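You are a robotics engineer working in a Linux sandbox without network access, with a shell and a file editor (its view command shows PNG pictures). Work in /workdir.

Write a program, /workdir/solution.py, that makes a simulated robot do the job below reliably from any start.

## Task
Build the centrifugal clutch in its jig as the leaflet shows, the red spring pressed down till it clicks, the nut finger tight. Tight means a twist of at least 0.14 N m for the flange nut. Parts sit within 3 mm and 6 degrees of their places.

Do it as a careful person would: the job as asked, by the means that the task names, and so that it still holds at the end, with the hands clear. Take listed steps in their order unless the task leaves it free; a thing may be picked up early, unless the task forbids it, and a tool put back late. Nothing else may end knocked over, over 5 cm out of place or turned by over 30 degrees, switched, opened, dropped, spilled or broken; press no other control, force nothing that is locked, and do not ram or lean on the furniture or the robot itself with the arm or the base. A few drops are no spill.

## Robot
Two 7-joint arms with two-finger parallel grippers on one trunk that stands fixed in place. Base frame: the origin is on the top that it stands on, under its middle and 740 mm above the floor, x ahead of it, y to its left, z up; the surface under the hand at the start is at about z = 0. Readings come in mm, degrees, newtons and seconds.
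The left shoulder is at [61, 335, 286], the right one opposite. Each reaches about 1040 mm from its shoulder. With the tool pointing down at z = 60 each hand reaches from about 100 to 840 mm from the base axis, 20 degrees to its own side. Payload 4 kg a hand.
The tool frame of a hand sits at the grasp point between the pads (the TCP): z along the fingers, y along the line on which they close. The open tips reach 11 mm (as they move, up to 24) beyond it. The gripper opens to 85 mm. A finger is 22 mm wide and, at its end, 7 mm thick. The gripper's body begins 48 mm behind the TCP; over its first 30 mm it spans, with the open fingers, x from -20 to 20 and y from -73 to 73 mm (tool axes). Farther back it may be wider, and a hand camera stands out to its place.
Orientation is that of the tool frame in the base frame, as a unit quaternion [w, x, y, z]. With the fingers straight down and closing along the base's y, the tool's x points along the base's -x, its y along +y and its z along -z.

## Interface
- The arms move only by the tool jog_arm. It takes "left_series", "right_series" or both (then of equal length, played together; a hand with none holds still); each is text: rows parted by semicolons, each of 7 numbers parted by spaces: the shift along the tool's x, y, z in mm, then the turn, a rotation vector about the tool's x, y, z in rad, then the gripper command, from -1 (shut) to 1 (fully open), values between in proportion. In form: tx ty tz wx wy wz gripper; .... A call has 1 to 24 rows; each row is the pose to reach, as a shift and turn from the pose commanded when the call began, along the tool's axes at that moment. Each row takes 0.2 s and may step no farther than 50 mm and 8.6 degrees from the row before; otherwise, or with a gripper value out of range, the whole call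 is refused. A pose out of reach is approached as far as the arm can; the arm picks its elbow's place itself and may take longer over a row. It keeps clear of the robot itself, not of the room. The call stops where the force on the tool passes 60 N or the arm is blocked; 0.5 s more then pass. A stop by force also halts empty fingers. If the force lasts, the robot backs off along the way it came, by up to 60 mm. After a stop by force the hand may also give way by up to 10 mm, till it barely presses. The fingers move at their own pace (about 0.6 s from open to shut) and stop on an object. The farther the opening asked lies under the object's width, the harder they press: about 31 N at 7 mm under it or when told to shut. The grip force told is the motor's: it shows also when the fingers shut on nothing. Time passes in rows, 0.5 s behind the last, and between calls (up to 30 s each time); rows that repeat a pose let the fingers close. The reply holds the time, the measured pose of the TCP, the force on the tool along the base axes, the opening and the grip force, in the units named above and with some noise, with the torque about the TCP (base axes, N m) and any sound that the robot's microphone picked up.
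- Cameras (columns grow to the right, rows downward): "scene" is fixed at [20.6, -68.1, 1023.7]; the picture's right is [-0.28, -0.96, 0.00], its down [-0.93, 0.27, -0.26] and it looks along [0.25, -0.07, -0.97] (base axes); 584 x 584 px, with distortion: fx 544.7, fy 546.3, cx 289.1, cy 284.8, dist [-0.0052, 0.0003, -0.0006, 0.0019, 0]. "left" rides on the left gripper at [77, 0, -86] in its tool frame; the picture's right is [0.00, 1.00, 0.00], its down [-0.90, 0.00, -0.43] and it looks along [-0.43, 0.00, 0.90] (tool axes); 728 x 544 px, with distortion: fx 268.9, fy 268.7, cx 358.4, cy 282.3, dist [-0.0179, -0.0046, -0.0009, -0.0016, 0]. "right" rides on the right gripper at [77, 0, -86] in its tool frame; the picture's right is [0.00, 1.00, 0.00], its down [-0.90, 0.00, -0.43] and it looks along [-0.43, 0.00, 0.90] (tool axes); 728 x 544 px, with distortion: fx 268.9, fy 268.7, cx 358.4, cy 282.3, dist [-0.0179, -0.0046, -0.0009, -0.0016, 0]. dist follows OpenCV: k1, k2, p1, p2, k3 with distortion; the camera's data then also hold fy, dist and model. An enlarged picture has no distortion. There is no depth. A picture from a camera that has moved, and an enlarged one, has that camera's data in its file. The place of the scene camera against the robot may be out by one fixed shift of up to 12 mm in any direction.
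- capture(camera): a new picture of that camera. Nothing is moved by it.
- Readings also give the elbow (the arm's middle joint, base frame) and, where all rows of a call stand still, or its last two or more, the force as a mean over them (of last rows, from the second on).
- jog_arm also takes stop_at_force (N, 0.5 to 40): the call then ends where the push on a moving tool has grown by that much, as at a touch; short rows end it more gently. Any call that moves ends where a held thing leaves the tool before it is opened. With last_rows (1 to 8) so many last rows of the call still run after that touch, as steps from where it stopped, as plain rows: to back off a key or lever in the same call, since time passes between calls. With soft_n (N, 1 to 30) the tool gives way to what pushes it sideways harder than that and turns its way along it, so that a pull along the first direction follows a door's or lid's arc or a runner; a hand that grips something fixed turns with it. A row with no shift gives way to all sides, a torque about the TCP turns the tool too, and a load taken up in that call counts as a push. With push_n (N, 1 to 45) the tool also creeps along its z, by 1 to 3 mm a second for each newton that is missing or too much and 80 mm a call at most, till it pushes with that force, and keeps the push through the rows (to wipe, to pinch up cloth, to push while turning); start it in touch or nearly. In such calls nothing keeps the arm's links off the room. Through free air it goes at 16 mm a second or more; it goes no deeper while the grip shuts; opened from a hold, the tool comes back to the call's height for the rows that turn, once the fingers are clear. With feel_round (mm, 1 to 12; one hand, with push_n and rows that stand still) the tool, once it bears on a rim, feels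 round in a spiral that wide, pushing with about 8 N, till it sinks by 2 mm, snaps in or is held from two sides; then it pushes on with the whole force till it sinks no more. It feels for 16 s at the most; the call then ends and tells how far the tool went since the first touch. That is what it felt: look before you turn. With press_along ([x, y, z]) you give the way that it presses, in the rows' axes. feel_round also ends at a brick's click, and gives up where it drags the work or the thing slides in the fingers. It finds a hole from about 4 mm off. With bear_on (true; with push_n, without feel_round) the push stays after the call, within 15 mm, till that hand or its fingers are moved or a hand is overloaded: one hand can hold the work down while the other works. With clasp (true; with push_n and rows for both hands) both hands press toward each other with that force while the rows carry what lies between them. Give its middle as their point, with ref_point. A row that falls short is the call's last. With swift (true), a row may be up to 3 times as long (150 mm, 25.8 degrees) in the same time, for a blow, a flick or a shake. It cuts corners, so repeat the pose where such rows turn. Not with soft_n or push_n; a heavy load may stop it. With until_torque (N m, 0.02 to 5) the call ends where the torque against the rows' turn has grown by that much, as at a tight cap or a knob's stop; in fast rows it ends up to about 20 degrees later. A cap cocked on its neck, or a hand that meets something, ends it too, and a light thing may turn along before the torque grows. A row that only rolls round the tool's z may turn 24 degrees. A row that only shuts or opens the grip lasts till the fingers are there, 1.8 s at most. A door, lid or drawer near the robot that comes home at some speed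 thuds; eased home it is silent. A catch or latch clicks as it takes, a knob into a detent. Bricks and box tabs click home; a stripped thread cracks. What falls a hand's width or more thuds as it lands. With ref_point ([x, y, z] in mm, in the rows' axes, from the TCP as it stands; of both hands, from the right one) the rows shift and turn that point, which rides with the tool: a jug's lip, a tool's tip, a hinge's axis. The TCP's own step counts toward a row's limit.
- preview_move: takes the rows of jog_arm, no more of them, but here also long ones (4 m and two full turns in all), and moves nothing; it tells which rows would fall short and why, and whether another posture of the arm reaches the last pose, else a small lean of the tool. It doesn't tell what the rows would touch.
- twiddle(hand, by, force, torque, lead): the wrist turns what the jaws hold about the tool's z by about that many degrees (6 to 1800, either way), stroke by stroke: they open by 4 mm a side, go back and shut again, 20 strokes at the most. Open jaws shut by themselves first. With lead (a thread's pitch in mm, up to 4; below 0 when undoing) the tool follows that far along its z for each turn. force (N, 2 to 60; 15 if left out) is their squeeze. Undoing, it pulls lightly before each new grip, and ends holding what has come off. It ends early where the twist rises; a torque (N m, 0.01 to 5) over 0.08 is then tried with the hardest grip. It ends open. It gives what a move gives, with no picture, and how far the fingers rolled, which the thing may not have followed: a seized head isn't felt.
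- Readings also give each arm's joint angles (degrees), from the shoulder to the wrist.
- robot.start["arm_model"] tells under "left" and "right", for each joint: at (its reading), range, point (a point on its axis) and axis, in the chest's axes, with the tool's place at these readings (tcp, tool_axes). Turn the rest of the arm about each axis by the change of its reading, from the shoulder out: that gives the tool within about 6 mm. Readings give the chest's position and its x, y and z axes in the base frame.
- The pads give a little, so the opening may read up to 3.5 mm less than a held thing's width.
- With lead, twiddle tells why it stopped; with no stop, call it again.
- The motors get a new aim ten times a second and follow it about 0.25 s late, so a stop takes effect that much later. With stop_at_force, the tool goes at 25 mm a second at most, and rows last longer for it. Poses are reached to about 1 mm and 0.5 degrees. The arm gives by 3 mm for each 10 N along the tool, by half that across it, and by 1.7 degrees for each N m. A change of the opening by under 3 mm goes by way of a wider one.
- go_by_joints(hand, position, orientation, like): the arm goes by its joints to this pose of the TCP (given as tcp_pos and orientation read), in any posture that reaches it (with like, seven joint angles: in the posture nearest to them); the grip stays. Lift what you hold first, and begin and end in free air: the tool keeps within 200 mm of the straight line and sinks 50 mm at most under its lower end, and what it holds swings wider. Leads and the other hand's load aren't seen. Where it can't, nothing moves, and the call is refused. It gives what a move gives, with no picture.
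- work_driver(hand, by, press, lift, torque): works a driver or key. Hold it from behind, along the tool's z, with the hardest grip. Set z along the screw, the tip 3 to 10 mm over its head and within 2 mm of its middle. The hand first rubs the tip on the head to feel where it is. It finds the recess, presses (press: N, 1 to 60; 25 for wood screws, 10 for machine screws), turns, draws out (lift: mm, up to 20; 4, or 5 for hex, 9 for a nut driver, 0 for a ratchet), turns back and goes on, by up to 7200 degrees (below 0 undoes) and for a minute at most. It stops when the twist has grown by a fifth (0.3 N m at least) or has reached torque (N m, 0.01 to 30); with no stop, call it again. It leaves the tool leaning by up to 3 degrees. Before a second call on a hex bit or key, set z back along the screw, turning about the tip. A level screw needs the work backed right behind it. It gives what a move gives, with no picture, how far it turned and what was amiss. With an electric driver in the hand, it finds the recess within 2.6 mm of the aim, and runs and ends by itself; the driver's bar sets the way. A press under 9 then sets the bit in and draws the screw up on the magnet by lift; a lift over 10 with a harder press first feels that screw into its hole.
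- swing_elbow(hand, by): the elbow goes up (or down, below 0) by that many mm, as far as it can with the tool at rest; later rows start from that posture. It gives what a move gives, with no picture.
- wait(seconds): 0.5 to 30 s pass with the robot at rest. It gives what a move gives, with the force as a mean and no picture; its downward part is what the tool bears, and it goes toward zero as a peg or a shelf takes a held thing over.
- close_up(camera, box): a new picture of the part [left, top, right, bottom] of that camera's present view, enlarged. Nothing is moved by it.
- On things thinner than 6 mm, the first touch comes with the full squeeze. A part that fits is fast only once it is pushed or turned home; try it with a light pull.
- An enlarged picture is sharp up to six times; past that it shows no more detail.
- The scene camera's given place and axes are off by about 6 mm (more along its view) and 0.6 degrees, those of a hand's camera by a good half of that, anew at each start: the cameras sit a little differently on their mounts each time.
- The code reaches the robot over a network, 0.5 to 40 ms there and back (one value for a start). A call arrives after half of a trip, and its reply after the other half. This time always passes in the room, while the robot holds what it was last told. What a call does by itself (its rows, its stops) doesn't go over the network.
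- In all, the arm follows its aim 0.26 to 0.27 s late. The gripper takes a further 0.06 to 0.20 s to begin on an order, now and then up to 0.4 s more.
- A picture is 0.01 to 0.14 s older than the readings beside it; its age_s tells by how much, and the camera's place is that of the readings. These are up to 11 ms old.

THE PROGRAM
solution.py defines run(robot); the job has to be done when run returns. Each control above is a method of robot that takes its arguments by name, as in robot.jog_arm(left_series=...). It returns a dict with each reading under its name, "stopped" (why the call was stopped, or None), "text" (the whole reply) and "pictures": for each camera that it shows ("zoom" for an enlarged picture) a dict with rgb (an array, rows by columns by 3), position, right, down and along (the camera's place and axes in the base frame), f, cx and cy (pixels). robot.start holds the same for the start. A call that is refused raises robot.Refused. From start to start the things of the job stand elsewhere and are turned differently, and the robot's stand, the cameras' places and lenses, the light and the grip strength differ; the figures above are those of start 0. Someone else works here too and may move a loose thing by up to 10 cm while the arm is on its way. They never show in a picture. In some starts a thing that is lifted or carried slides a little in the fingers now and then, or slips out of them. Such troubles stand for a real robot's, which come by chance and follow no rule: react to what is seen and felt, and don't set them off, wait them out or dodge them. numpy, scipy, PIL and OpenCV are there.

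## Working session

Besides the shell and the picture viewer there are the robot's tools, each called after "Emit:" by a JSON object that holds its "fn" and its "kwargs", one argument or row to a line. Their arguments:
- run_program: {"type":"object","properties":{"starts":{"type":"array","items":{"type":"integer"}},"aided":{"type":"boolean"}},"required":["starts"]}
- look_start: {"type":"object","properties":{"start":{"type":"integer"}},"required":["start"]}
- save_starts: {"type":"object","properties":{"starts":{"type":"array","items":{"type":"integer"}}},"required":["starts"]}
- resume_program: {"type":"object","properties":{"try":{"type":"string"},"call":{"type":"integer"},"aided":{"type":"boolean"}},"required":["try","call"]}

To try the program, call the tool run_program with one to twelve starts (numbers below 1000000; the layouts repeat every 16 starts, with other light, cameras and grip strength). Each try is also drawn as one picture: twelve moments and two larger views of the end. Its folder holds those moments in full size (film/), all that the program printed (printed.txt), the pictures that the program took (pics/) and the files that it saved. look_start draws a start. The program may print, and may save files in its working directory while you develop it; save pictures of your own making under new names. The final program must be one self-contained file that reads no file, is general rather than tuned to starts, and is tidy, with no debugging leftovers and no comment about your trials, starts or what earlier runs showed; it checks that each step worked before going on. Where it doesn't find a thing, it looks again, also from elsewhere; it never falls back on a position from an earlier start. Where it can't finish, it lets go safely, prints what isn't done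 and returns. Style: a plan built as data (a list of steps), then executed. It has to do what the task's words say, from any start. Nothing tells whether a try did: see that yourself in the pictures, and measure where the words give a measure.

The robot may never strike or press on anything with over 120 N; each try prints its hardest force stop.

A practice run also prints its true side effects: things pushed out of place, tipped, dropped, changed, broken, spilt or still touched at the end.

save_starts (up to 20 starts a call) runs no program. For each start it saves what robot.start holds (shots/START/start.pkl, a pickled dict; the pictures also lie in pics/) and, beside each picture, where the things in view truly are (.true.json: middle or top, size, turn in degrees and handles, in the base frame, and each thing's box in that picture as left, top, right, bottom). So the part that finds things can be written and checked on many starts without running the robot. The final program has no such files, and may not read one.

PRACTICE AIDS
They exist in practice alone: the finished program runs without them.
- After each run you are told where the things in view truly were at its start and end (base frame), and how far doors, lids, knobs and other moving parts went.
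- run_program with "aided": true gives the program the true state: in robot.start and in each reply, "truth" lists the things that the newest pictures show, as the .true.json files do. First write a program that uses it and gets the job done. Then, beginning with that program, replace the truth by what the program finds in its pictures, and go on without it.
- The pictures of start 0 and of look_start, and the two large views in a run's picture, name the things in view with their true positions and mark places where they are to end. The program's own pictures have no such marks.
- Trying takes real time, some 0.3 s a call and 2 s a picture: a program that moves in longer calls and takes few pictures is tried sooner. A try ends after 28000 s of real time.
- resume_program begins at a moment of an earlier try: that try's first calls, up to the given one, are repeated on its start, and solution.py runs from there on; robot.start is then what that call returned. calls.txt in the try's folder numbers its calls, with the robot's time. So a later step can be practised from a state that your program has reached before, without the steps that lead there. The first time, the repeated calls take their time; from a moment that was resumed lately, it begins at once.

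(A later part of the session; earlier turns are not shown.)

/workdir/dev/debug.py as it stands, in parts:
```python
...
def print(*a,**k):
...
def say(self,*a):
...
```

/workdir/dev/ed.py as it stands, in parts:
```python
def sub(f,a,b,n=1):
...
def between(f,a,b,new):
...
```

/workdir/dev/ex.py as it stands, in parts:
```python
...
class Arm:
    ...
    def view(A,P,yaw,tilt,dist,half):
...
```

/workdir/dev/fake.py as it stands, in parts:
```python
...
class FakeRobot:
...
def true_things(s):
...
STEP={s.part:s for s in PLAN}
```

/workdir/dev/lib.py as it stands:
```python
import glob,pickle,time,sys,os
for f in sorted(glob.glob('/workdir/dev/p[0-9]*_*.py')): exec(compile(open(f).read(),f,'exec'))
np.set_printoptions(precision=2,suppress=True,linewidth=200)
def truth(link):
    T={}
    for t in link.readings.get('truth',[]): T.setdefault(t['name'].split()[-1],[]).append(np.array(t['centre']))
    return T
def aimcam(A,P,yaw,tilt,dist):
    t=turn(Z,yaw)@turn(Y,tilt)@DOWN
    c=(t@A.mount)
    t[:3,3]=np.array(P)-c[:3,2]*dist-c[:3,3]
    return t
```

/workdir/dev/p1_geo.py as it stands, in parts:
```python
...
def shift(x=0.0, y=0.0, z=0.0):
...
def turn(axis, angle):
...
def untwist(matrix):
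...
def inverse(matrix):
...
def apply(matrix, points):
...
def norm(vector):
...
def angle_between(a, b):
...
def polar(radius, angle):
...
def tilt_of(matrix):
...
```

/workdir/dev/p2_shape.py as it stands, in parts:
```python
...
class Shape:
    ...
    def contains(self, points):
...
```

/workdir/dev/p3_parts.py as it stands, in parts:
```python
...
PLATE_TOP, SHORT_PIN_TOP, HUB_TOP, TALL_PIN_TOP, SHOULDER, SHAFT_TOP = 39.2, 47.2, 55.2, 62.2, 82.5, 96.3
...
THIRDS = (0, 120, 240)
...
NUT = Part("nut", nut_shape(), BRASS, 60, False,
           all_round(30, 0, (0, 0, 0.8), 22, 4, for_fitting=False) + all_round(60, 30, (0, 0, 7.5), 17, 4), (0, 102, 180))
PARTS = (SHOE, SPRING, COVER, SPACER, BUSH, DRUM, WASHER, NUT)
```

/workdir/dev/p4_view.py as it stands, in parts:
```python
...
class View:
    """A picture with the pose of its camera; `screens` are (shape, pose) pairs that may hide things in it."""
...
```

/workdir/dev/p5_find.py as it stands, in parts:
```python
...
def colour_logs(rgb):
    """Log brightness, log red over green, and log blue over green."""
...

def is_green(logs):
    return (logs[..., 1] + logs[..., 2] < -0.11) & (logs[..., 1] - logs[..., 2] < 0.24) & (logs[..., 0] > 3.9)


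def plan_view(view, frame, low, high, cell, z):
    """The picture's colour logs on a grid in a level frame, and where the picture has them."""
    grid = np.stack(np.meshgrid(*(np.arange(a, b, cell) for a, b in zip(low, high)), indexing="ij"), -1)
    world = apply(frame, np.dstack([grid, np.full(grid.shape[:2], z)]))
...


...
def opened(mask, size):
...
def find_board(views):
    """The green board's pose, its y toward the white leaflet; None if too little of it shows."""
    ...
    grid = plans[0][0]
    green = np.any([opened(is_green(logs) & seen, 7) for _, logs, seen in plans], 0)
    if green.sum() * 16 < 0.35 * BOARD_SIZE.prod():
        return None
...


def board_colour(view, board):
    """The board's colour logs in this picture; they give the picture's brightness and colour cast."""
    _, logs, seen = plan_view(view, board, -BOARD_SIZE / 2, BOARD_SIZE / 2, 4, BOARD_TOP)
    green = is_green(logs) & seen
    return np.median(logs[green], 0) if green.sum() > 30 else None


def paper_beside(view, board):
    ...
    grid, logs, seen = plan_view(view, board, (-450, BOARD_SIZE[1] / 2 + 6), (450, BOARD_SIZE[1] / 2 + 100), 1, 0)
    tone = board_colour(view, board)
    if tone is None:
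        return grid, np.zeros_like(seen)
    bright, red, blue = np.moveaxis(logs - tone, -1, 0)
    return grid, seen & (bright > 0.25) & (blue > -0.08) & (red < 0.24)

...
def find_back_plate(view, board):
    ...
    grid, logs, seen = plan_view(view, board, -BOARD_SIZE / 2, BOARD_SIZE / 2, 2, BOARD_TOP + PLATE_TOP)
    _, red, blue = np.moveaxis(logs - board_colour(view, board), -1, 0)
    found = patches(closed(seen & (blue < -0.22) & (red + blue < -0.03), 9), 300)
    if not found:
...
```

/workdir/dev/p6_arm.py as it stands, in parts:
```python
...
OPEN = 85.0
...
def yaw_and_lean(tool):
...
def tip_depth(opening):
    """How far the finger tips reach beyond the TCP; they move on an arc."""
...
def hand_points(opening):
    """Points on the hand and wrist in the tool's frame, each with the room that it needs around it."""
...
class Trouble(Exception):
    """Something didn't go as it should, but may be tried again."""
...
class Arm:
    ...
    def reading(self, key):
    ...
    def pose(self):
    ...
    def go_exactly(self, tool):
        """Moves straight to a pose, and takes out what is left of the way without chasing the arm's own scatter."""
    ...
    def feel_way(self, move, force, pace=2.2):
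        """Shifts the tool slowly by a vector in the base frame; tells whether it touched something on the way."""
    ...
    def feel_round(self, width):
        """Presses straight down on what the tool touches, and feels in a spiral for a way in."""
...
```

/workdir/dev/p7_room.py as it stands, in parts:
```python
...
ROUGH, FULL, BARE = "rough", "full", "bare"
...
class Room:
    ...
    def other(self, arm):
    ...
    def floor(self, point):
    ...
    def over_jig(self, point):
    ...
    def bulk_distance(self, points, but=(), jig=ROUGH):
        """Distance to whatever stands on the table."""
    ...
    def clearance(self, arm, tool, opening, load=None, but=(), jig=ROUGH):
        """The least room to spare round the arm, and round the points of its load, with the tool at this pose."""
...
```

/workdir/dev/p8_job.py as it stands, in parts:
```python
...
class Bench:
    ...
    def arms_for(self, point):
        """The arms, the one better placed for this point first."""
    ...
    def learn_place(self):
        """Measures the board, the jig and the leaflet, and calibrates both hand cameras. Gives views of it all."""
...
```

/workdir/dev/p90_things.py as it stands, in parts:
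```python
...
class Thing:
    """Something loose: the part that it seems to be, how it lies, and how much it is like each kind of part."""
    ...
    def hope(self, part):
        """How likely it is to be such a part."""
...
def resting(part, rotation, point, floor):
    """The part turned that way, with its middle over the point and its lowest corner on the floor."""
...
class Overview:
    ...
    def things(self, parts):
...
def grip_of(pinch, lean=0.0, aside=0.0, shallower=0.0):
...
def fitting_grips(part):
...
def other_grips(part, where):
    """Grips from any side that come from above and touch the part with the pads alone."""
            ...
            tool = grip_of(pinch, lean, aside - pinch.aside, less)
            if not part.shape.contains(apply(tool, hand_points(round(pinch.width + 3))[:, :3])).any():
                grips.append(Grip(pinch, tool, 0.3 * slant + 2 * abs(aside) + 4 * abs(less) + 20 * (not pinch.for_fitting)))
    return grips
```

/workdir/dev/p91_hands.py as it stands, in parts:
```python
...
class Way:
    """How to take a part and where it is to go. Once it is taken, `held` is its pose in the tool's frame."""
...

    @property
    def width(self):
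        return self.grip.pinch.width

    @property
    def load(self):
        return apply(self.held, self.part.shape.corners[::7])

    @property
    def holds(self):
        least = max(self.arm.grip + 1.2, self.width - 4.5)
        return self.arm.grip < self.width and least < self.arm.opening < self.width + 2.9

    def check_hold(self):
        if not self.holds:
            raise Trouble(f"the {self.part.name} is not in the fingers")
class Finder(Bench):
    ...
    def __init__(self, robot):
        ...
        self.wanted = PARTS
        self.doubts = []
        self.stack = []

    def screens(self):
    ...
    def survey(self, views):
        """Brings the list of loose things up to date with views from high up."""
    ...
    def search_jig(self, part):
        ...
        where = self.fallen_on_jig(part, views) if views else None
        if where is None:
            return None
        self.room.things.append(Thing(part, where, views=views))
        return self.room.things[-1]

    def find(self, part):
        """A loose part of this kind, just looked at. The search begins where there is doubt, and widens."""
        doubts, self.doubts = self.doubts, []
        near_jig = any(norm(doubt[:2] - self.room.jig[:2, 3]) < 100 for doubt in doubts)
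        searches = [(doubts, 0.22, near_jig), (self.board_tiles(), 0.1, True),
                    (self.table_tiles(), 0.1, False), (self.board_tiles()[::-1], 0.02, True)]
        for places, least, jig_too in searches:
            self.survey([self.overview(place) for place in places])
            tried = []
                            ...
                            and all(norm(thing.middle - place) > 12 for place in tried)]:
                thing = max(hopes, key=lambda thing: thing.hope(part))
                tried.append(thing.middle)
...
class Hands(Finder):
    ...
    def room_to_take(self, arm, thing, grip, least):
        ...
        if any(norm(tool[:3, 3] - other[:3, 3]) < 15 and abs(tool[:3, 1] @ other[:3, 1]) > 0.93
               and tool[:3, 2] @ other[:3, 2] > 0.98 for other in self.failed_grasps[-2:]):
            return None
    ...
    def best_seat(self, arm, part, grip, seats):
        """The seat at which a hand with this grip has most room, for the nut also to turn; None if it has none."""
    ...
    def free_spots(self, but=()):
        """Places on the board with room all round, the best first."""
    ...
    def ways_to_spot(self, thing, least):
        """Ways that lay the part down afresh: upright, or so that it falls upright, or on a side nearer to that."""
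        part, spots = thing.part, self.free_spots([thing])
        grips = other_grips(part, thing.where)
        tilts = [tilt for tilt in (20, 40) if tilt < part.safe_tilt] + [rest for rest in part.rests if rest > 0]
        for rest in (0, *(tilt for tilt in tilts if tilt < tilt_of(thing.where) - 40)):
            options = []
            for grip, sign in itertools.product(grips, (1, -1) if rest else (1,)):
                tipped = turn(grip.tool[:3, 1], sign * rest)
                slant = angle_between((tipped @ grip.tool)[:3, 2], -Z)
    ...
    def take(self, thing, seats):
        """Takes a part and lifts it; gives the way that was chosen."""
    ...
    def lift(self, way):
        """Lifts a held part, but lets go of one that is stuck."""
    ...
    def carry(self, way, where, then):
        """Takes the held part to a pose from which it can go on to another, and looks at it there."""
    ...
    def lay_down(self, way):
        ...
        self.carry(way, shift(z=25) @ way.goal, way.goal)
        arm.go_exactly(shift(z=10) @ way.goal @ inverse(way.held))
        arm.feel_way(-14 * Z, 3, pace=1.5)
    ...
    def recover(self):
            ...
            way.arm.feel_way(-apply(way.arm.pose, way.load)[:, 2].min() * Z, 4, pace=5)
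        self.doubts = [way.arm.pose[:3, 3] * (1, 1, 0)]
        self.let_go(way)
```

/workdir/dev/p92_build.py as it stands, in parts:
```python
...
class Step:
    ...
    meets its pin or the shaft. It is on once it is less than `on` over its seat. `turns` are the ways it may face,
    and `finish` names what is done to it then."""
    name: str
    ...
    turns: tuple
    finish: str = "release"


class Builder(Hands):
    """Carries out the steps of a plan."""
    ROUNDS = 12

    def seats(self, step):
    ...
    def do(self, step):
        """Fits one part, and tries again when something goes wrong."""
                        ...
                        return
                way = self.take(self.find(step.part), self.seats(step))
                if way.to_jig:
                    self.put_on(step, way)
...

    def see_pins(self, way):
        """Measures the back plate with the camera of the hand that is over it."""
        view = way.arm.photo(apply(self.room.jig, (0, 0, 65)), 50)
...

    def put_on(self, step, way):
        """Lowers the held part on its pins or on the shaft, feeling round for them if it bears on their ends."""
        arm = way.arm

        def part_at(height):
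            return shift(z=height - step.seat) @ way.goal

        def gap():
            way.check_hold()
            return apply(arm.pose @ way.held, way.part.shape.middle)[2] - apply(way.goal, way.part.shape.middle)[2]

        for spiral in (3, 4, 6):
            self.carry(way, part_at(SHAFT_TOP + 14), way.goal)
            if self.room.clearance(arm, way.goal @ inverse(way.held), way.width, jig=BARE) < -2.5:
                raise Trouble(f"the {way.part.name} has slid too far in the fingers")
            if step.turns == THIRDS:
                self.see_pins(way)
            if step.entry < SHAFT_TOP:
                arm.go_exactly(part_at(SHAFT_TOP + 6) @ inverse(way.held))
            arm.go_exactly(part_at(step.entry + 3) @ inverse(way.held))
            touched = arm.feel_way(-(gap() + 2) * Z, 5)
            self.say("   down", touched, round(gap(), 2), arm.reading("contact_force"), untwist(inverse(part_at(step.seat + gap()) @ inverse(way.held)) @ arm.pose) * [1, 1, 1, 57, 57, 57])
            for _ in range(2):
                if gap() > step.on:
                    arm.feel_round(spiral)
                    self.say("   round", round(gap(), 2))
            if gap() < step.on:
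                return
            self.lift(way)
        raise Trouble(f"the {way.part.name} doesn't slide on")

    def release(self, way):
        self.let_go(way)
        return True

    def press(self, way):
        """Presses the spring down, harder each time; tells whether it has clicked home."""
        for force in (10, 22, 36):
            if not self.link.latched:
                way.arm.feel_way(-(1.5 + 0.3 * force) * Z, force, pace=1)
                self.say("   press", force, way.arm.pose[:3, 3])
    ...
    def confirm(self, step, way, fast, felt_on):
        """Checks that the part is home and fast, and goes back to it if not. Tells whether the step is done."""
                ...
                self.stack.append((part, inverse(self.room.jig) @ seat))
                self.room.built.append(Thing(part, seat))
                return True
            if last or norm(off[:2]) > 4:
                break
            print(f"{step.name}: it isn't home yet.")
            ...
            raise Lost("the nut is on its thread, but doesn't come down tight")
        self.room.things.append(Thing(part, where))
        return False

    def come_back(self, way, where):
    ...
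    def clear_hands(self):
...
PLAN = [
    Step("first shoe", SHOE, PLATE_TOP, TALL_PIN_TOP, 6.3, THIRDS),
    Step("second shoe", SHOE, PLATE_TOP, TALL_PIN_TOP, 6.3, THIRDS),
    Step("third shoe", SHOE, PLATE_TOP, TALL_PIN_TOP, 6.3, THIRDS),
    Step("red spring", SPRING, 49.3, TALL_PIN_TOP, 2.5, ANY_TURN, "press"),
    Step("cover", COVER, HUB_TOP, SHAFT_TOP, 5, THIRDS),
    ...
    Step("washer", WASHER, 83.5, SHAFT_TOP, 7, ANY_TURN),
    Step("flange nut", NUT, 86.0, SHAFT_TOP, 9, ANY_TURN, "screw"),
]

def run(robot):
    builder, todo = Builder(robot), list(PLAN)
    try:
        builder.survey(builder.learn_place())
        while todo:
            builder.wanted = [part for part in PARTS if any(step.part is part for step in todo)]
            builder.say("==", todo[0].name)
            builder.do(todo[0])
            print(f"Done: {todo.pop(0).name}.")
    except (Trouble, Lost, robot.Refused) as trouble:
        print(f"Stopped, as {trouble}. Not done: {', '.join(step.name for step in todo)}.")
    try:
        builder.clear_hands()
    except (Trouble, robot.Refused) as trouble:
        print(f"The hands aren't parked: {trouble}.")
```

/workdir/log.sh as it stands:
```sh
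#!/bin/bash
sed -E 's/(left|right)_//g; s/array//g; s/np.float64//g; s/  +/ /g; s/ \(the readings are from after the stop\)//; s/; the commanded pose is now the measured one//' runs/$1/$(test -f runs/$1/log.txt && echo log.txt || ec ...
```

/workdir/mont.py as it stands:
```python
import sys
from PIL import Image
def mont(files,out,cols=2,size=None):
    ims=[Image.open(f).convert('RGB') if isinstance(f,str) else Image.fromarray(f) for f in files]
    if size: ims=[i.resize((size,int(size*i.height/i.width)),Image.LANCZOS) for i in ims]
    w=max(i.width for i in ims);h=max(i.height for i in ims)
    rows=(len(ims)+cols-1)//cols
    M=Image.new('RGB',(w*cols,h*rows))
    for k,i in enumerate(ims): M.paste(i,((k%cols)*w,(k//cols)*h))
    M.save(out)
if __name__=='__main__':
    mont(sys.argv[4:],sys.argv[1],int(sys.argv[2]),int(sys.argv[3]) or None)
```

```bash
cd /workdir && grep -h onjig runs/01[6-9]*/log.txt | cut -c1-120 | head -40; ./log.sh 019_start40 150 | sed -n '75,400p' | grep -v -E 'jog_arm|descent|closed|in hand| jig |round' | tail -75
```

```text
 18 c209 t1163 onjig washer 0.44282462403979084 at [226.3 -59.7  30. ] tilt 80.0
 40 c408 t3715 onjig drum 0.55 at None tilt None
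 30 c329 t3368 onjig shoe 0.6633139572015945 at [245.  -40.9  74.1] tilt 11.3
 37 c396 t3925 onjig shoe 0.6947307917989789 at [253.5 -44.7  76.4] tilt 8.8
 52 c543 t4710 onjig shoe 0.683954606656044 at [253.5 -44.9  76.7] tilt 8.8
 68 c698 t5682 onjig shoe 0.729479438751264 at [243.3 -39.7  74.2] tilt 10.2
 85 c851 t6851 onjig shoe 0.6842882415730988 at [251.1 -43.4  60.9] tilt 0.2
 88 c871 t7117 onjig shoe 0.6294133104637367 at [251.1 -43.5  60.4] tilt 0.8
 91 c892 t7314 onjig shoe 0.588056159424119 at [250.4 -43.4  60.8] tilt 0.2
 94 c910 t7553 onjig shoe 0.5961769038557915 at [251.1 -44.2  61.6] tilt 0.3
 97 c930 t7816 onjig shoe 0.6260951204966803 at [250.2 -43.4  60.3] tilt 0.9
100 c953 t8076 onjig shoe 0.6292608687207346 at [250.2 -43.8  60.3] tilt 0.6
103 c972 t8304 onjig shoe 0.6045860695053957 at [251.  -43.9  60.9] tilt 0.3
106 c990 t8512 onjig shoe 0.596495403533283 at [251.  -44.2  61.1] tilt 0.4
109 c1011 t8758 onjig shoe 0.6531451319356089 at [250.1 -43.6  60.7] tilt 0.8
112 c1031 t9018 onjig shoe 0.6389698587201608 at [250.7 -44.6  60.5] tilt 0.4
115 c1048 t9278 onjig shoe 0.6558645982354014 at [250.8 -44.   60.7] tilt 0.8
118 c1070 t9527 onjig shoe 0.5927718158912638 at [250.  -44.   61.1] tilt 0.2
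 65 c682 t5441 survey 1: washer 0.88 [ 212 -279 27]; bush 0.83 [ 196 -329 23]; cover 0.82 [226 175 16]; drum 0.77 [ 395 -148 36]; nut 0.76 [ 202 -400 
 66 c689 t5486 inspect shoe {'shoe': 0.48} at [239.2 -52.3 67. ] tilt 167.8
 67 c692 t5535 survey 1: washer 0.91 [ 212 -280 27]; cover 0.84 [225 174 16]; bush 0.83 [ 196 -329 23]; nut 0.76 [ 202 -400 6]; drum 0.72 [ 395 -147 3
 68 c698 t5682 onjig shoe 0.729479438751264 at [243.3 -39.7 74.2] tilt 10.2
 69 c701 t5703 before shoe left jig=True open=71.9 (136.58110413304263, ([ 3.12, -9.68, 0. ])) 0.79 at [243.2 -39.1 73.9] tilt 10.6
 70 c711 t5721 held shoe at [248.6 -43.7 132.1] tilt 0.4
 down True 15.67 [0.4, 1.0, -0.9] [-0.18 0.09 -0. -0.05 -0.03 -0.48] c718
 71 c725 t5804 held shoe at [250.6 -42. 133.4] tilt 8.9
 down True 20.21 [-2.7, 0.4, 0.8] [-0.49 -0.01 0.08 0.06 -0.18 -0.34] c733
 72 c740 t5911 held shoe at [245.6 -41.5 133.5] tilt 10.1
second shoe: the shoe has slid too far in the fingers.
 73 c745 t5925 held shoe at [ 280.1 -170.9 45.4] tilt 0.0
 74 c759 t5967 inspect shoe {'shoe': 0.74} at [ 281.7 -169.4 21.4] tilt 0.5
 75 c762 t5982 before shoe right jig=True open=71.9 (-138.103496914032, ([ 0., -0., 0.])) 0.78 at [ 281.3 -169.4 21.3] tilt 0.1
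 76 c770 t6008 held shoe at [275.6 -69.3 131.1] tilt 0.1
 down True 4.97 [0.7, -0.1, 0.2] [-0.25 -0.4 0. -0.28 0.16 0.21] c779
 seen 0 0.77 [-0.05 -0.01 -0.41] 0.4 0.2 c787
 77 c787 t6043 seated shoe 0.7690995308894271 at [274.8 -70. 60.8] tilt 0.4
Done: second shoe.
== third shoe c787
 78 c793 t6072 inspect shoe {'shoe': 0.35} at [252.4 -38.6 55. ] tilt 25.7
 79 c796 t6114 survey 1: washer 0.91 [ 212 -280 27]; cover 0.84 [225 174 16]; bush 0.83 [ 196 -329 23]; washer 0.77 [ 109 -222 1]; nut 0.76 [ 202 -400
 80 c816 t6303 survey 6: washer 0.98 [ 209 -279 27]; spacer 0.86 [ 110 -219 4]; bush 0.84 [ 196 -329 23]; drum 0.82 [ 380 -145 35]; nut 0.71 [ 202 -40
 81 c822 t6406 inspect shoe {'drum': 0.15, 'shoe': 0.48} at [227.4 151.7 8.5] tilt 87.3
 82 c825 t6466 survey 1: washer 0.98 [ 209 -279 27]; spacer 0.86 [ 110 -219 4]; bush 0.84 [ 196 -329 23]; drum 0.82 [ 380 -145 35]; spring 0.72 [328 1
 83 c835 t6555 inspect spacer {'shoe': 0.36, 'spacer': 0.42} at [133.5 -74.9 2.6] tilt 86.0
 84 c845 t6706 inspect washer {'drum': 0.25, 'cover': 0.22, 'shoe': 0.42, 'washer': 0.62} at [431.5 -51.8 16.3] tilt 87.5
 85 c851 t6851 onjig shoe 0.6842882415730988 at [251.1 -43.4 60.9] tilt 0.2
 86 c854 t6894 before shoe right jig=True open=71.9 (-19.68170781258114, ([-0.14, 0.12, 0. ])) 0.69 at [250.9 -43. 60.9] tilt 0.4
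third shoe: the shoe is not in the fingers.
 87 c865 t6976 survey 1: washer 1.00 [432 -52 16]; washer 0.88 [ 211 -280 27]; bush 0.84 [ 196 -329 23]; drum 0.82 [ 380 -145 35]; cover 0.77 [215 180
 88 c871 t7117 onjig shoe 0.6294133104637367 at [251.1 -43.5 60.4] tilt 0.8
 89 c876 t7163 before shoe right jig=False open=71.9 (160.3828599061047, ([ -7.16, -19.44, 0. ])) 0.77 at [250.7 -43.6 60.5] tilt 0.5
third shoe: the shoe is not in the fingers.
 90 c886 t7210 survey 1: washer 1.00 [432 -52 16]; washer 0.99 [ 212 -279 27]; bush 0.84 [ 196 -329 23]; drum 0.82 [ 380 -145 35]; cover 0.78 [226 174
 91 c892 t7314 onjig shoe 0.588056159424119 at [250.4 -43.4 60.8] tilt 0.2
 92 c895 t7351 before shoe right jig=False open=71.9 (161.20123975978413, ([ 9.78, 28.25, 0. ])) 0.41 at [250. -43.2 60.8] tilt 0.2
third shoe: the shoe is not in the fingers.
 93 c904 t7423 survey 1: washer 1.00 [432 -52 16]; washer 0.99 [ 212 -279 27]; bush 0.84 [ 196 -329 23]; drum 0.82 [ 380 -145 35]; cover 0.81 [226 175
 94 c910 t7553 onjig shoe 0.5961769038557915 at [251.1 -44.2 61.6] tilt 0.3
 95 c914 t7597 before shoe right jig=False open=71.9 (-18.848052748777803, ([ 0.1 , -0.28, 0. ])) 0.69 at [250.6 -43.6 61.4] tilt 0.5
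third shoe: the shoe is not in the fingers.
 96 c924 t7687 survey 1: washer 1.00 [432 -52 16]; washer 0.88 [ 211 -280 27]; bush 0.84 [ 196 -329 23]; drum 0.82 [ 380 -145 35]; cover 0.77 [225 174
 97 c930 t7816 onjig shoe 0.6260951204966803 at [250.2 -43.4 60.3] tilt 0.9
 98 c933 t7855 before shoe right jig=False open=71.9 (-20.11461022471696, ([ -6.88, -19.68, 0. ])) 0.68 at [250.7 -43.2 60.6] tilt 1.0
third shoe: the shoe is not in the fingers.
 99 c947 t7924 survey 1: washer 1.00 [432 -52 16]; washer 0.91 [ 211 -280 27]; bush 0.84 [ 196 -329 23]; drum 0.82 [ 380 -145 35]; cover 0.78 [225 174
100 c953 t8076 onjig shoe 0.6292608687207346 at [250.2 -43.8 60.3] tilt 0.6
101 c957 t8124 before shoe right jig=False open=71.9 (160.38833759824112, ([ 6.56, 18.29, 0. ])) 0.44 at [249.3 -43.1 60.4] tilt 0.3
third shoe: the shoe is not in the fingers.
102 c966 t8190 survey 1: washer 1.00 [432 -52 16]; washer 0.91 [ 211 -280 27]; bush 0.84 [ 196 -329 23]; cover 0.83 [226 175 16]; drum 0.82 [ 380 -145
103 c972 t8304 onjig shoe 0.6045860695053957 at [251. -43.9 60.9] tilt 0.3
104 c975 t8345 before shoe right jig=True open=66.9 (160.3801441614371, ([-0.01, -0.34, 0. ])) 0.58 at [250.5 -43.8 60.6] tilt 0.4
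third shoe: the shoe is not in the fingers.
105 c984 t8407 survey 1: washer 1.00 [432 -52 16]; washer 0.91 [ 212 -279 27]; bush 0.84 [ 196 -329 23]; cover 0.83 [226 175 16]; drum 0.82 [ 380 -145
106 c990 t8512 onjig shoe 0.596495403533283 at [251. -44.2 61.1] tilt 0.4
107 c994 t8543 before shoe right jig=False open=71.9 (-19.310248631861924, ([ -6.66, -19.22, 0. ])) 0.68 at [250.6 -43.6 60.9] tilt 0.7
third shoe: the shoe is not in the fingers.
108 c1004 t8613 survey 1: washer 1.00 [432 -52 16]; washer 0.89 [ 212 -280 27]; bush 0.84 [ 196 -329 23]; drum 0.82 [ 380 -145 35]; cover 0.79 [215 17
109 c1011 t8758 onjig shoe 0.6531451319356089 at [250.1 -43.6 60.7] tilt 0.8
110 c1014 t8801 before shoe right jig=False open=71.9 (-19.902638219025295, ([ 6.13, 18.34, 0. ])) 0.72 at [250. -43.2 60.9] tilt 0.6
third shoe: the shoe is not in the fingers.
111 c1025 t8873 survey 1: washer 1.00 [432 -52 16]; bush 0.84 [ 196 -329 23]; drum 0.82 [ 380 -145 35]; washer 0.81 [ 211 -279 27]; spacer 0.77 [ 111 
112 c1031 t9018 onjig shoe 0.6389698587201608 at [250.7 -44.6 60.5] tilt 0.4
113 c1034 t9055 before shoe right jig=True open=71.9 (-19.802531614546602, ([-0.24, -0.3 , 0. ])) 0.70 at [250.5 -44.2 60.7] tilt 0.6
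third shoe: the shoe is not in the fingers.
114 c1042 t9125 survey 1: washer 1.00 [432 -52 16]; washer 0.86 [ 212 -279 27]; bush 0.84 [ 196 -329 23]; drum 0.82 [ 380 -145 35]; cover 0.77 [226 17
115 c1048 t9278 onjig shoe 0.6558645982354014 at [250.8 -44. 60.7] tilt 0.8
116 c1052 t9314 before shoe right jig=False open=71.9 (160.10534444179822, ([ -7.32, -19.39, 0. ])) 0.76 at [250.6 -43.9 60.7] tilt 0.6
third shoe: the shoe is not in the fingers.
117 c1064 t9383 survey 1: washer 1.00 [432 -52 16]; washer 0.91 [ 212 -279 27]; bush 0.84 [ 196 -329 23]; drum 0.82 [ 380 -145 35]; cover 0.82 [226 17
118 c1070 t9527 onjig shoe 0.5927718158912638 at [250. -44. 61.1] tilt 0.2
119 c1073 t9557 before shoe right jig=False open=71.9 (161.40676553096657, ([ 6.4 , 18.75, 0. ])) 0.42 at [249.6 -43.9 61. ] tilt 0.3
120 c1086 t9599 held shoe at [319.1 69.7 47.8] tilt 0.4
Stopped, as the third shoe doesn't go on. Not done: third shoe, red spring, cover, spacer, bush, drum, washer, flange nut.
```

View /workdir/runs/019_start40/film.png

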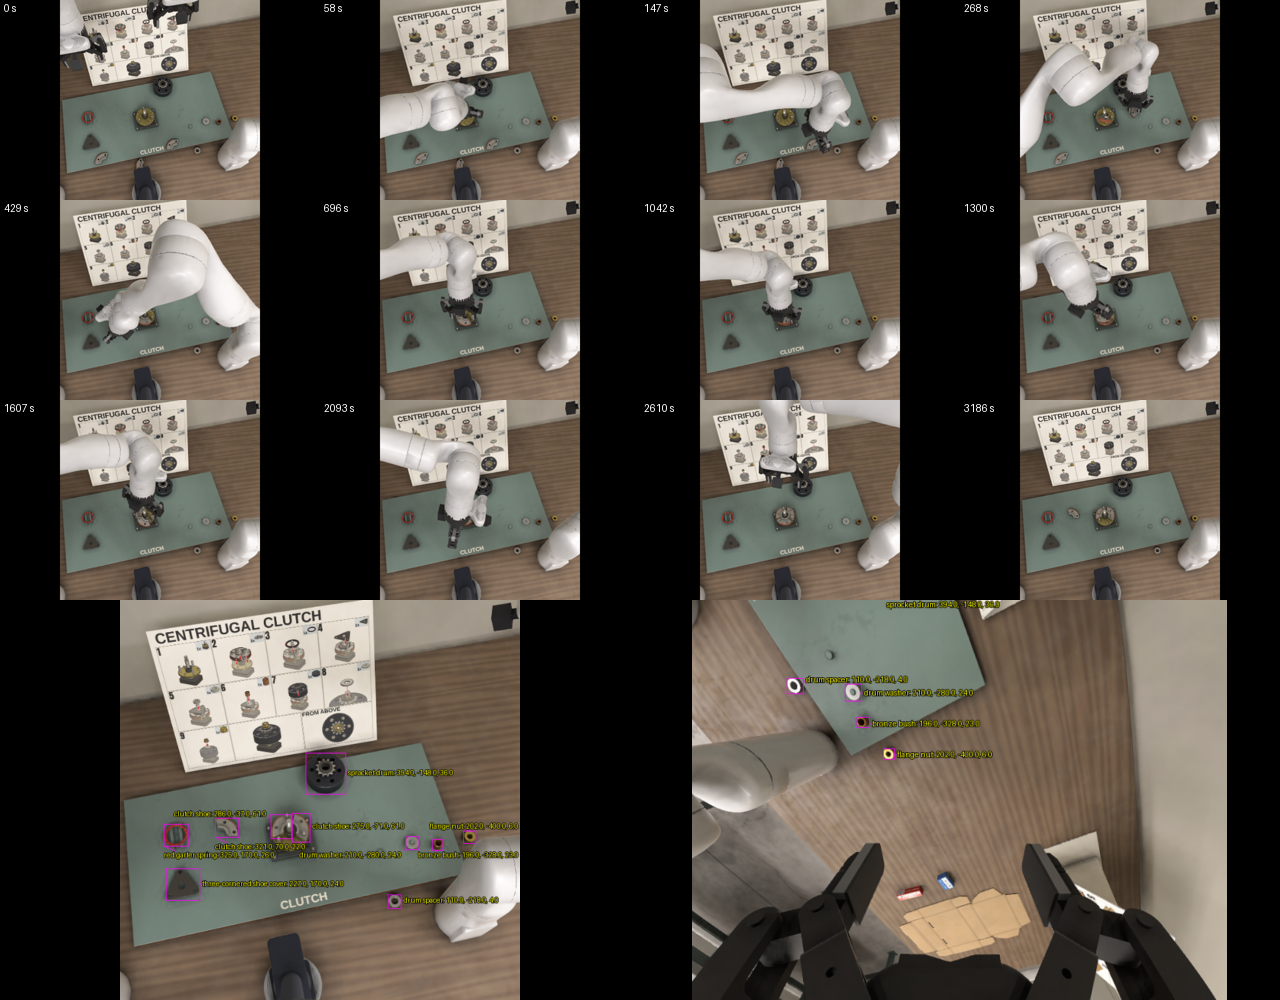

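```bash
cd /workdir && cp -r dev /tmp/dev_019 && cat dev/ed.py && cat > /tmp/e.py <<'E'
exec(open('/workdir/dev/ed.py').read())
f='p5_find.py'
between(f,'def is_green(logs):','def plan_view','''def is_green(view, logs):
    """Which colour logs of a picture are the board's green. Its mean colour stands for the camera's cast."""
    bright, red, blue = np.moveaxis(logs - colour_logs(view.rgb[::4, ::4]).mean((0, 1)), -1, 0)
    return (red + blue < -0.06) & (red < -0.08) & (bright > -0.8)


''')
sub(f,"np.any([opened(is_green(logs) & seen, 7) for _, logs, seen in plans], 0)","np.any([opened(is_green(view, logs) & seen, 7) for view, (_, logs, seen) in zip(views, plans)], 0)")
sub(f,'''    green = is_green(logs) & seen
    return np.median(logs[green], 0) if green.sum() > 30 else None
''','''    if seen.sum() < 60:
        return None
    return np.median(logs[seen & (logs[..., 1] < np.percentile(logs[seen, 1], 25) + 0.05)], 0)
''')
sub(f,'''    _, red, blue = np.moveaxis(logs - board_colour(view, board), -1, 0)
''','''    tone = board_colour(view, board)
    if tone is None:
        return None
    _, red, blue = np.moveaxis(logs - tone, -1, 0)
''')
E
python3 /tmp/e.py && cat > /tmp/c.py <<'E'
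exec(open('/workdir/dev/fake.py').read())
S=sorted(int(s) for s in os.listdir('shots'))
rng=np.random.default_rng(0)
for s in S[int(sys.argv[1])::2]:
    T=true_things(s);t=[t for t in T if t['name'].split()[-1]=='board'][0]
    board=pose((*t['centre'][:2],0))@turn(Z,t['yaw'])
    b=Builder(FakeRobot(s));out=[]
    for cast in (0,1):
        views=[]
        for c in('scene','left','right'):
            v=View(b.link.readings['pictures'][c])
            if cast: v.rgb=np.clip(v.rgb*np.exp(rng.uniform(-.25,.2,3)+rng.uniform(-.4,.2)),0,255).astype(np.uint8)
            if c!='scene': v.tool=b.arms[c=='right'].pose
            views.append(v)
        f=find_board(views)
        out.append(None if f is None else (untwist(inverse(board)@f)*[1,1,1,57,57,57])[[0,1,5]].round().tolist())
    print(s,out,flush=True)
E
(python3 /tmp/c.py 0 > /tmp/c0 & python3 /tmp/c.py 1 > /tmp/c1; wait); cat /tmp/c0 /tmp/c1 | sed 's/\.0//g' | paste - - 
```

```text
def sub(f,a,b,n=1):
    f='/workdir/dev/'+f
    s=open(f).read(); assert s.count(a)>=1,(f,a); assert n==0 or s.count(a)==n,(f,a,s.count(a)); open(f,'w').write(s.replace(a,b))
def between(f,a,b,new):
    f='/workdir/dev/'+f
    s=open(f).read(); i=s.index(a); j=s.index(b,i+1) if b else len(s); open(f,'w').write(s[:i]+new+s[j:])
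0 [[2, 4, -0], [2, 4, -0]]	2 [[24, -4, -0], [24, -4, -0]]
4 [[-6, 6, 0], [-6, 6, 0]]	6 [[-14, 2, -0], [-14, 2, -0]]
8 [[2, 4, -0], [2, 4, -0]]	10 [[-10, 2, -2], [-10, 2, -2]]
12 [[-2, 6, -0], [-2, 6, -0]]	14 [[12, -0, -0], [12, -0, -0]]
45 [[-10, 6, -0], [-10, 6, -0]]	1001 [[-0, -4, 2], [-0, -4, 2]]
1003 [[-2, -2, -0], [-2, -2, -0]]	1005 [[-2, 2, -0], [-2, 2, -0]]
1007 [[2, 14, -2], [2, 10, -2]]	1009 [[2, -0, -0], [2, -4, -0]]
1011 [[10, -6, 0], [10, -6, 0]]	1013 [[0, 8, -0], [0, 8, -0]]
1015 [[8, 6, -0], [8, 6, -0]]	1017 [[4, -0, -0], [4, -0, -0]]
1019 [[-6, -6, -0], [-6, -6, -0]]	1021 [[-2, 2, -0], [-2, 2, -0]]
1023 [[-6, 2, -0], [-6, 2, -0]]	1025 [[-6, -4, -0], [-6, -4, -0]]
1027 [[-6, -6, 0], [-6, -6, 0]]	1029 [[-0, -4, -0], [0, 0, -0]]
1031 [[8, 2, -0], [8, 2, -0]]	1033 [[4, 4, -0], [4, 4, -0]]
1035 [[-2, 2, -0], [-2, 2, -0]]	1037 [[2, 6, -0], [2, 10, 2]]
1 [[2, -8, -0], [2, -8, -0]]	3 [[-2, -2, 0], [-2, -2, 0]]
5 [[0, 4, -0], [0, 4, -0]]	7 [[4, -2, -0], [4, -2, -0]]
9 [[-4, -8, 2], [-4, -8, 2]]	11 [[2, 2, -0], [2, 2, -0]]
13 [[-6, -2, -0], [-6, -2, -0]]	15 [[2, 2, -0], [2, 2, -0]]
1000 [[2, 4, -0], [2, 4, -0]]	1002 [[6, -2, 0], [6, -2, 0]]
1004 [[2, -6, -0], [2, -6, -0]]	1006 [[0, 0, -0], [0, 0, -0]]
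1008 [[-14, 12, -0], [-14, 12, -0]]	1010 [[-4, 16, -0], [-4, 16, -0]]
1012 [[-2, 10, 0], [-6, 6, 0]]	1014 [[6, 2, -0], [6, 2, -0]]
1016 [[-2, 16, -0], [-2, 16, -0]]	1018 [[2, 2, 0], [2, 2, 0]]
1020 [[10, 10, -0], [10, 10, -0]]	1022 [[0, 4, 2], [0, 4, 2]]
1024 [[-2, 4, -0], [-2, 4, -0]]	1026 [[4, 4, -0], [4, 4, -0]]
1028 [[-2, -2, 2], [2, -2, 2]]	1030 [[-2, -2, -0], [-2, -2, -0]]
1032 [[-6, -4, -0], [-6, -4, -0]]	1034 [[-6, -2, 0], [-2, -2, 0]]
1036 [[6, 10, -0], [6, 10, -0]]	1038 [[4, 4, -0], [4, 4, -0]]
```

```bash
cd /workdir && cat > /tmp/e.py <<'E'
exec(open('/workdir/dev/ed.py').read())
f='p90_things.py'
sub(f,'''            if not part.shape.contains(apply(tool, hand_points(round(pinch.width + 3))[:, :3])).any():
''','''            x, y, z = apply(inverse(tool), part.shape.points).T
            if not ((np.abs(x) < 11) & (np.abs(y) > pinch.width / 2 + 1.6) & (z < tip_depth(pinch.width))).any():
''')
f='p91_hands.py'
sub(f,'''    def check_hold(self):
''','''    @property
    def gap(self):
        """How high the part is over its goal."""
        self.check_hold()
        return (apply(self.arm.pose @ self.held, self.part.shape.middle) - apply(self.goal, self.part.shape.middle))[2]

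    def tool_at(self, gap):
        return shift(z=gap) @ self.goal @ inverse(self.held)

    def check_hold(self):
''')
sub(f,'''        self.doubts = []
        self.stack = []
''','''        self.doubts, self.jig_in_doubt = [], False
        self.stack = []
''')
sub(f,'''        if where is None:
            return None
        self.room.things.append(Thing(part, where, views=views))
        return self.room.things[-1]
''','''        if where is None:
            return None
        found = Thing(part, where, views=views)
        self.room.things = [thing for thing in self.room.things if norm(thing.middle - found.middle) > 25] + [found]
        return found
''')
sub(f,'''        """A loose part of this kind, just looked at. The search begins where there is doubt, and widens."""
        doubts, self.doubts = self.doubts, []
        near_jig = any(norm(doubt[:2] - self.room.jig[:2, 3]) < 100 for doubt in doubts)
''','''        """A loose part of this kind, just looked at. The search begins where there is doubt, and widens.
        A part that may be left on the jig comes first, as it would be in the way of the next."""
        if found := self.jig_in_doubt and self.search_jig(part):
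            return found
        near_jig = not self.jig_in_doubt and any(norm(doubt[:2] - self.room.jig[:2, 3]) < 100 for doubt in self.doubts)
        doubts, self.doubts, self.jig_in_doubt = self.doubts, [], False
''')
sub(f,"thing = max(hopes, key=lambda thing: thing.hope(part))","thing = max(hopes, key=lambda thing: thing.hope(part) + self.room.over_jig(thing.middle))")
sub(f,"tool[:3, 2] @ other[:3, 2] > 0.98 for other in self.failed_grasps[-2:]","tool[:3, 2] @ other[:3, 2] > 0.96 for other in self.failed_grasps[-3:]")
sub(f,'''        """Ways that lay the part down afresh: upright, or so that it falls upright, or on a side nearer to that."""
        part, spots = thing.part, self.free_spots([thing])
        grips = other_grips(part, thing.where)
        tilts = [tilt for tilt in (20, 40) if tilt < part.safe_tilt] + [rest for rest in part.rests if rest > 0]
        for rest in (0, *(tilt for tilt in tilts if tilt < tilt_of(thing.where) - 40)):
''','''        """Ways that lay the part down afresh: upright, or so that it falls upright, or on a side nearer to that.
        From a cramped place it may also be just moved to where there is room to turn it."""
        part, spots, now = thing.part, self.free_spots([thing]), tilt_of(thing.where)
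        grips = other_grips(part, thing.where)
        tilts = [tilt for tilt in (20, 40) if tilt < part.safe_tilt] + [rest for rest in part.rests if rest > 0]
        cramped = self.room.bulk_distance(thing.middle[None], [thing])[0] < 35 or self.room.floor(thing.middle) == 0
        for rest in (0, *(tilt for tilt in tilts if tilt < now + (40 if cramped else -40))):
''')
sub(f,"arm.go_exactly(shift(z=10) @ way.goal @ inverse(way.held))","arm.go_exactly(way.tool_at(10))")
f='p92_build.py'
sub(f,'''and `finish` names what is done to it then."""''','''`seek` names how it finds its way on, and `finish` what is done to it then."""''')
sub(f,'''    finish: str = "release"
''','''    seek: str = "feel_in"
    finish: str = "release"
''')
sub(f,"ROUNDS = 12","ROUNDS = 16")
sub(f,'''                way = self.take(self.find(step.part), self.seats(step))
''','''                thing = self.find(step.part)
                if self.is_home(step, thing):
                    return
                way = self.take(thing, self.seats(step))
''')
sub(f,'''    def see_pins(self, way):
''','''    def is_home(self, step, thing):
        """Whether a part that was found as a loose one has got on a free seat after all, and is fast there."""
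        for seat in self.seats(step):
            if norm(thing.middle - apply(seat, step.part.shape.middle)) < 3:
                ways = (Way(arm, step.part, grip, OPEN, seat, True) for arm in self.arms_for(thing.middle)
                        for grip in fitting_grips(step.part) if self.best_seat(arm, step.part, grip, [seat]) is not None)
                if way := next(ways, None):
                    return self.confirm(step, way, step.finish == "release", felt_on=False)
        return False

    def see_pins(self, way):
''')
between(f,"    def put_on(self, step, way):","    def release(self, way):",'''    def put_on(self, step, way):
        """Lowers the held part on its pins or on the shaft. Each new try seeks more widely for the way in."""
        for width in (3, 4, 6):
            self.carry(way, shift(z=SHAFT_TOP + 14 - step.seat) @ way.goal, way.goal)
            if self.room.clearance(way.arm, way.tool_at(0), way.width, jig=BARE) < -2.5:
                raise Trouble(f"the {way.part.name} has slid too far in the fingers")
            if step.turns == THIRDS:
                self.see_pins(way)
            self.jig_in_doubt = True
            if step.entry < SHAFT_TOP:
                way.arm.go_exactly(way.tool_at(SHAFT_TOP + 6 - step.seat))
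            getattr(self, step.seek)(step, way, width)
            if way.gap < step.on:
                return
            self.lift(way)
        raise Trouble(f"the {way.part.name} doesn't slide on")

    def feel_in(self, step, way, width):
        """Lowers the part, and feels round in a spiral if it bears on something."""
        way.arm.go_exactly(way.tool_at(step.entry + 3 - step.seat))
        way.arm.feel_way(-(way.gap + 2) * Z, 5)
        self.say("   down", True, round(way.gap, 2), untwist(inverse(way.tool_at(way.gap)) @ way.arm.pose) * [1, 1, 1, 57, 57, 57])
        for _ in range(2):
            if way.gap > step.on:
                way.arm.feel_round(width)
                self.say("   round", round(way.gap, 2))

    def tap_in(self, step, way, width):
        """Tries places round the aim with a light touch till the part sinks past the pin's end, and lowers it there.
        Rubbing would tip a part that is held by its corners."""
        entry = step.entry - step.seat
        for aside in [(0, 0), (0, 0), *polar(0.4 * width, np.array([0, 180, 60, 240, 120, 300]) + 30 * width)]:
            way.arm.go_exactly(shift(*aside) @ way.tool_at(entry + 2.5))
            way.arm.feel_way(-8 * Z, 4, pace=0.7)
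            self.say("   tap", np.round(aside, 1), round(way.gap, 2), untwist(inverse(way.tool_at(way.gap)) @ way.arm.pose) * [1, 1, 1, 57, 57, 57])
            if way.gap < entry - 3:
                way.arm.feel_way(-(way.gap + 2) * Z, 5)
                self.say("   down", True, round(way.gap, 2), way.arm.reading("contact_force"))
                return

''')
sub(f,'''                self.room.built.append(Thing(part, seat))
''','''                self.room.built.append(Thing(part, seat))
                self.room.things = [thing for thing in self.room.things if not self.room.over_jig(thing.middle)]
                self.jig_in_doubt = False
''')
sub(f,"6.3, THIRDS)",'6.3, THIRDS, seek="tap_in")',3)
sub(f,'ANY_TURN, "press")','ANY_TURN, finish="press")')
sub(f,'ANY_TURN, "screw")','ANY_TURN, finish="screw")')
E
python3 /tmp/e.py && cat > /tmp/d.py <<'E'
exec(open('/workdir/dev/fake.py').read())
def old(part,where):
    n={}
    for pinch, lean in itertools.product(part.pinches, range(-180, 180, 10)):
        slant = angle_between((where @ grip_of(pinch, lean))[:3, 2], -Z)
        for aside, less in itertools.product((0, -4, 4, -7, 7), (0, 1.8, 3.4) if part.thin else (0, 1.2, -2)) if slant < 62 else ():
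            tool = grip_of(pinch, lean, aside - pinch.aside, less)
            if not part.shape.contains(apply(tool, hand_points(round(pinch.width + 3))[:, :3])).any(): n[pinch.width]=n.get(pinch.width,0)+1
    return n
import collections
for p in PARTS:
    for rest in p.rests:
        w=resting(p,turn(p.hinge,rest),np.zeros(3),0)
        print(p.name,rest,old(p,w),dict(collections.Counter(g.pinch.width for g in other_grips(p,w))))
b,D=load('019_start34/n053*pkl');r=b.room
th=Thing(NUT,D['where']);r.things=[x for x in r.things if norm(x.middle-th.middle)>15]+[th]
t0=time.time()
for k,w in enumerate(b.ways(th,b.seats(STEP[NUT]))):
    tool=th.where@w.grip.tool
    print(w.arm.name,w.opening,w.width,yaw_and_lean(tool),[round(r.clearance(w.arm,tool@shift(z=z),w.opening,but=[th]),1) for z in(0,-10,-20,-30)],round(tilt_of(w.goal)),round(time.time()-t0))
    if k>6: break
E
python3 /tmp/d.py
```

```text
shoe 0 {57.9: 390, 29: 390} {57.9: 390, 29: 390}
shoe 90 {57.9: 390} {57.9: 390}
shoe -90 {57.9: 390} {57.9: 390}
shoe 165 {57.9: 360, 29: 390} {57.9: 360, 29: 390}
spring 0 {46.4: 4680} {46.4: 4680}
cover 0 {55: 1170} {55: 1170}
spacer 0 {24: 4680} {24: 4680}
spacer 90 {24: 2670} {24: 2670}
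bush 0 {17: 4680} {17: 4680}
bush 90 {17: 2670} {17: 2670}
drum 0 {38.5: 2838, 80.6: 4680} {38.5: 2290, 80.6: 4680}
drum 90 {38.5: 744, 80.6: 2670} {38.5: 546, 80.6: 2670}
drum 150 {38.5: 398, 80.6: 4320} {38.5: 36, 80.6: 4320}
drum 180 {38.5: 356, 80.6: 4680} {80.6: 4680}
washer 0 {26: 4680} {26: 4680}
washer 90 {26: 2670} {26: 2670}
nut 0 {22: 2340, 17: 942} {22: 2340, 17: 469}
nut 102 {22: 1470, 17: 576} {22: 1470, 17: 76}
nut 180 {22: 2340, 17: 1062} {22: 2340}
right 36 22 (179.65482281095217, array([  1.16, -27.03,   0.  ])) [5.1, 8.0, 9.9, 17.8] 180 18
right 36 22 (179.65482281095217, array([  1.16, -27.03,   0.  ])) [5.1, 8.0, 9.9, 17.8] 180 18
right 36 22 (-0.22951273694105306, array([  1.23, -17.03,   0.  ])) [4.7, 9.3, 13.4, 21.6] 180 18
right 36 22 (-0.22951273694105306, array([  1.23, -17.03,   0.  ])) [4.7, 9.3, 13.4, 21.6] 180 18
right 36 22 (-0.11683847821655585, array([ 1.26, -7.03,  0.  ])) [4.0, 8.9, 13.9, 18.8] 180 18
right 36 22 (-0.11683847821655585, array([ 1.26, -7.03,  0.  ])) [4.0, 8.9, 13.9, 18.8] 180 18
right 31 22 (29.654822811084525, array([  1.16, -27.03,   0.  ])) [0.2, -0.4, 6.0, 14.9] 180 18
right 31 22 (29.654822811084525, array([  1.16, -27.03,   0.  ])) [0.2, -0.4, 6.0, 14.9] 180 18
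```

```bash
cd /workdir && cat > /tmp/e.py <<'E'
exec(open('/workdir/dev/ed.py').read())
f='p91_hands.py'
sub(f,'''        near_jig = not self.jig_in_doubt and any(norm(doubt[:2] - self.room.jig[:2, 3]) < 100 for doubt in self.doubts)
''','')
sub(f,"(doubts, 0.22, near_jig)","(doubts, 0.22, False)")
sub(f,'''        found = Thing(part, where, views=views)
''','''        found, self.jig_in_doubt = Thing(part, where, views=views), True
''')
sub(f,'''        self.doubts = [way.arm.pose[:3, 3] * (1, 1, 0)]
''','''        self.doubts = [way.arm.pose[:3, 3] * (1, 1, 0)]
        self.jig_in_doubt |= norm(way.arm.pose[:2, 3] - self.room.jig[:2, 3]) < 100
''')
f='p92_build.py'
sub(f,'''        self.room.things.append(Thing(part, where))
        return False
''','''        if all(norm(thing.middle - apply(where, part.shape.middle)) > 12 for thing in self.room.things):
            self.room.things.append(Thing(part, where))
        return False
''')
between(f,"def run(robot):",None,'''def run(robot):
    builder, todo = Builder(robot), list(PLAN)
    try:
        builder.survey(builder.learn_place())
        while todo:
            builder.wanted = [part for part in PARTS if any(step.part is part for step in todo)]
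            builder.say("==", todo[0].name)
            builder.do(todo[0])
            print(f"Done: {todo.pop(0).name}.")
    except Exception as trouble:
        builder.say(traceback.format_exc())
        print(f"Stopped: {trouble}. Not done: {', '.join(step.name for step in todo)}.")
    try:
        builder.clear_hands()
    except Exception as trouble:
        builder.say(traceback.format_exc())
        print(f"The hands aren't parked: {trouble}.")
''')
E
python3 /tmp/e.py; cat > dev/x_inject.py <<'E'
RNG=np.random.default_rng(int(time.time()*1e3)%100000+os.getpid())
_tap=Builder.tap_in
def tap_in(self,step,way,width):
    if width==3:
        e=polar(RNG.uniform(1.0,1.9),RNG.uniform(0,360));self.say('   INJECT',e)
        way.held=inverse(way.arm.pose)@shift(*e)@way.arm.pose@way.held
    _tap(self,step,way,width)
Builder.tap_in=tap_in
E
python3 build.py dev dev/x_inject.py
```

```text
(no output)
```

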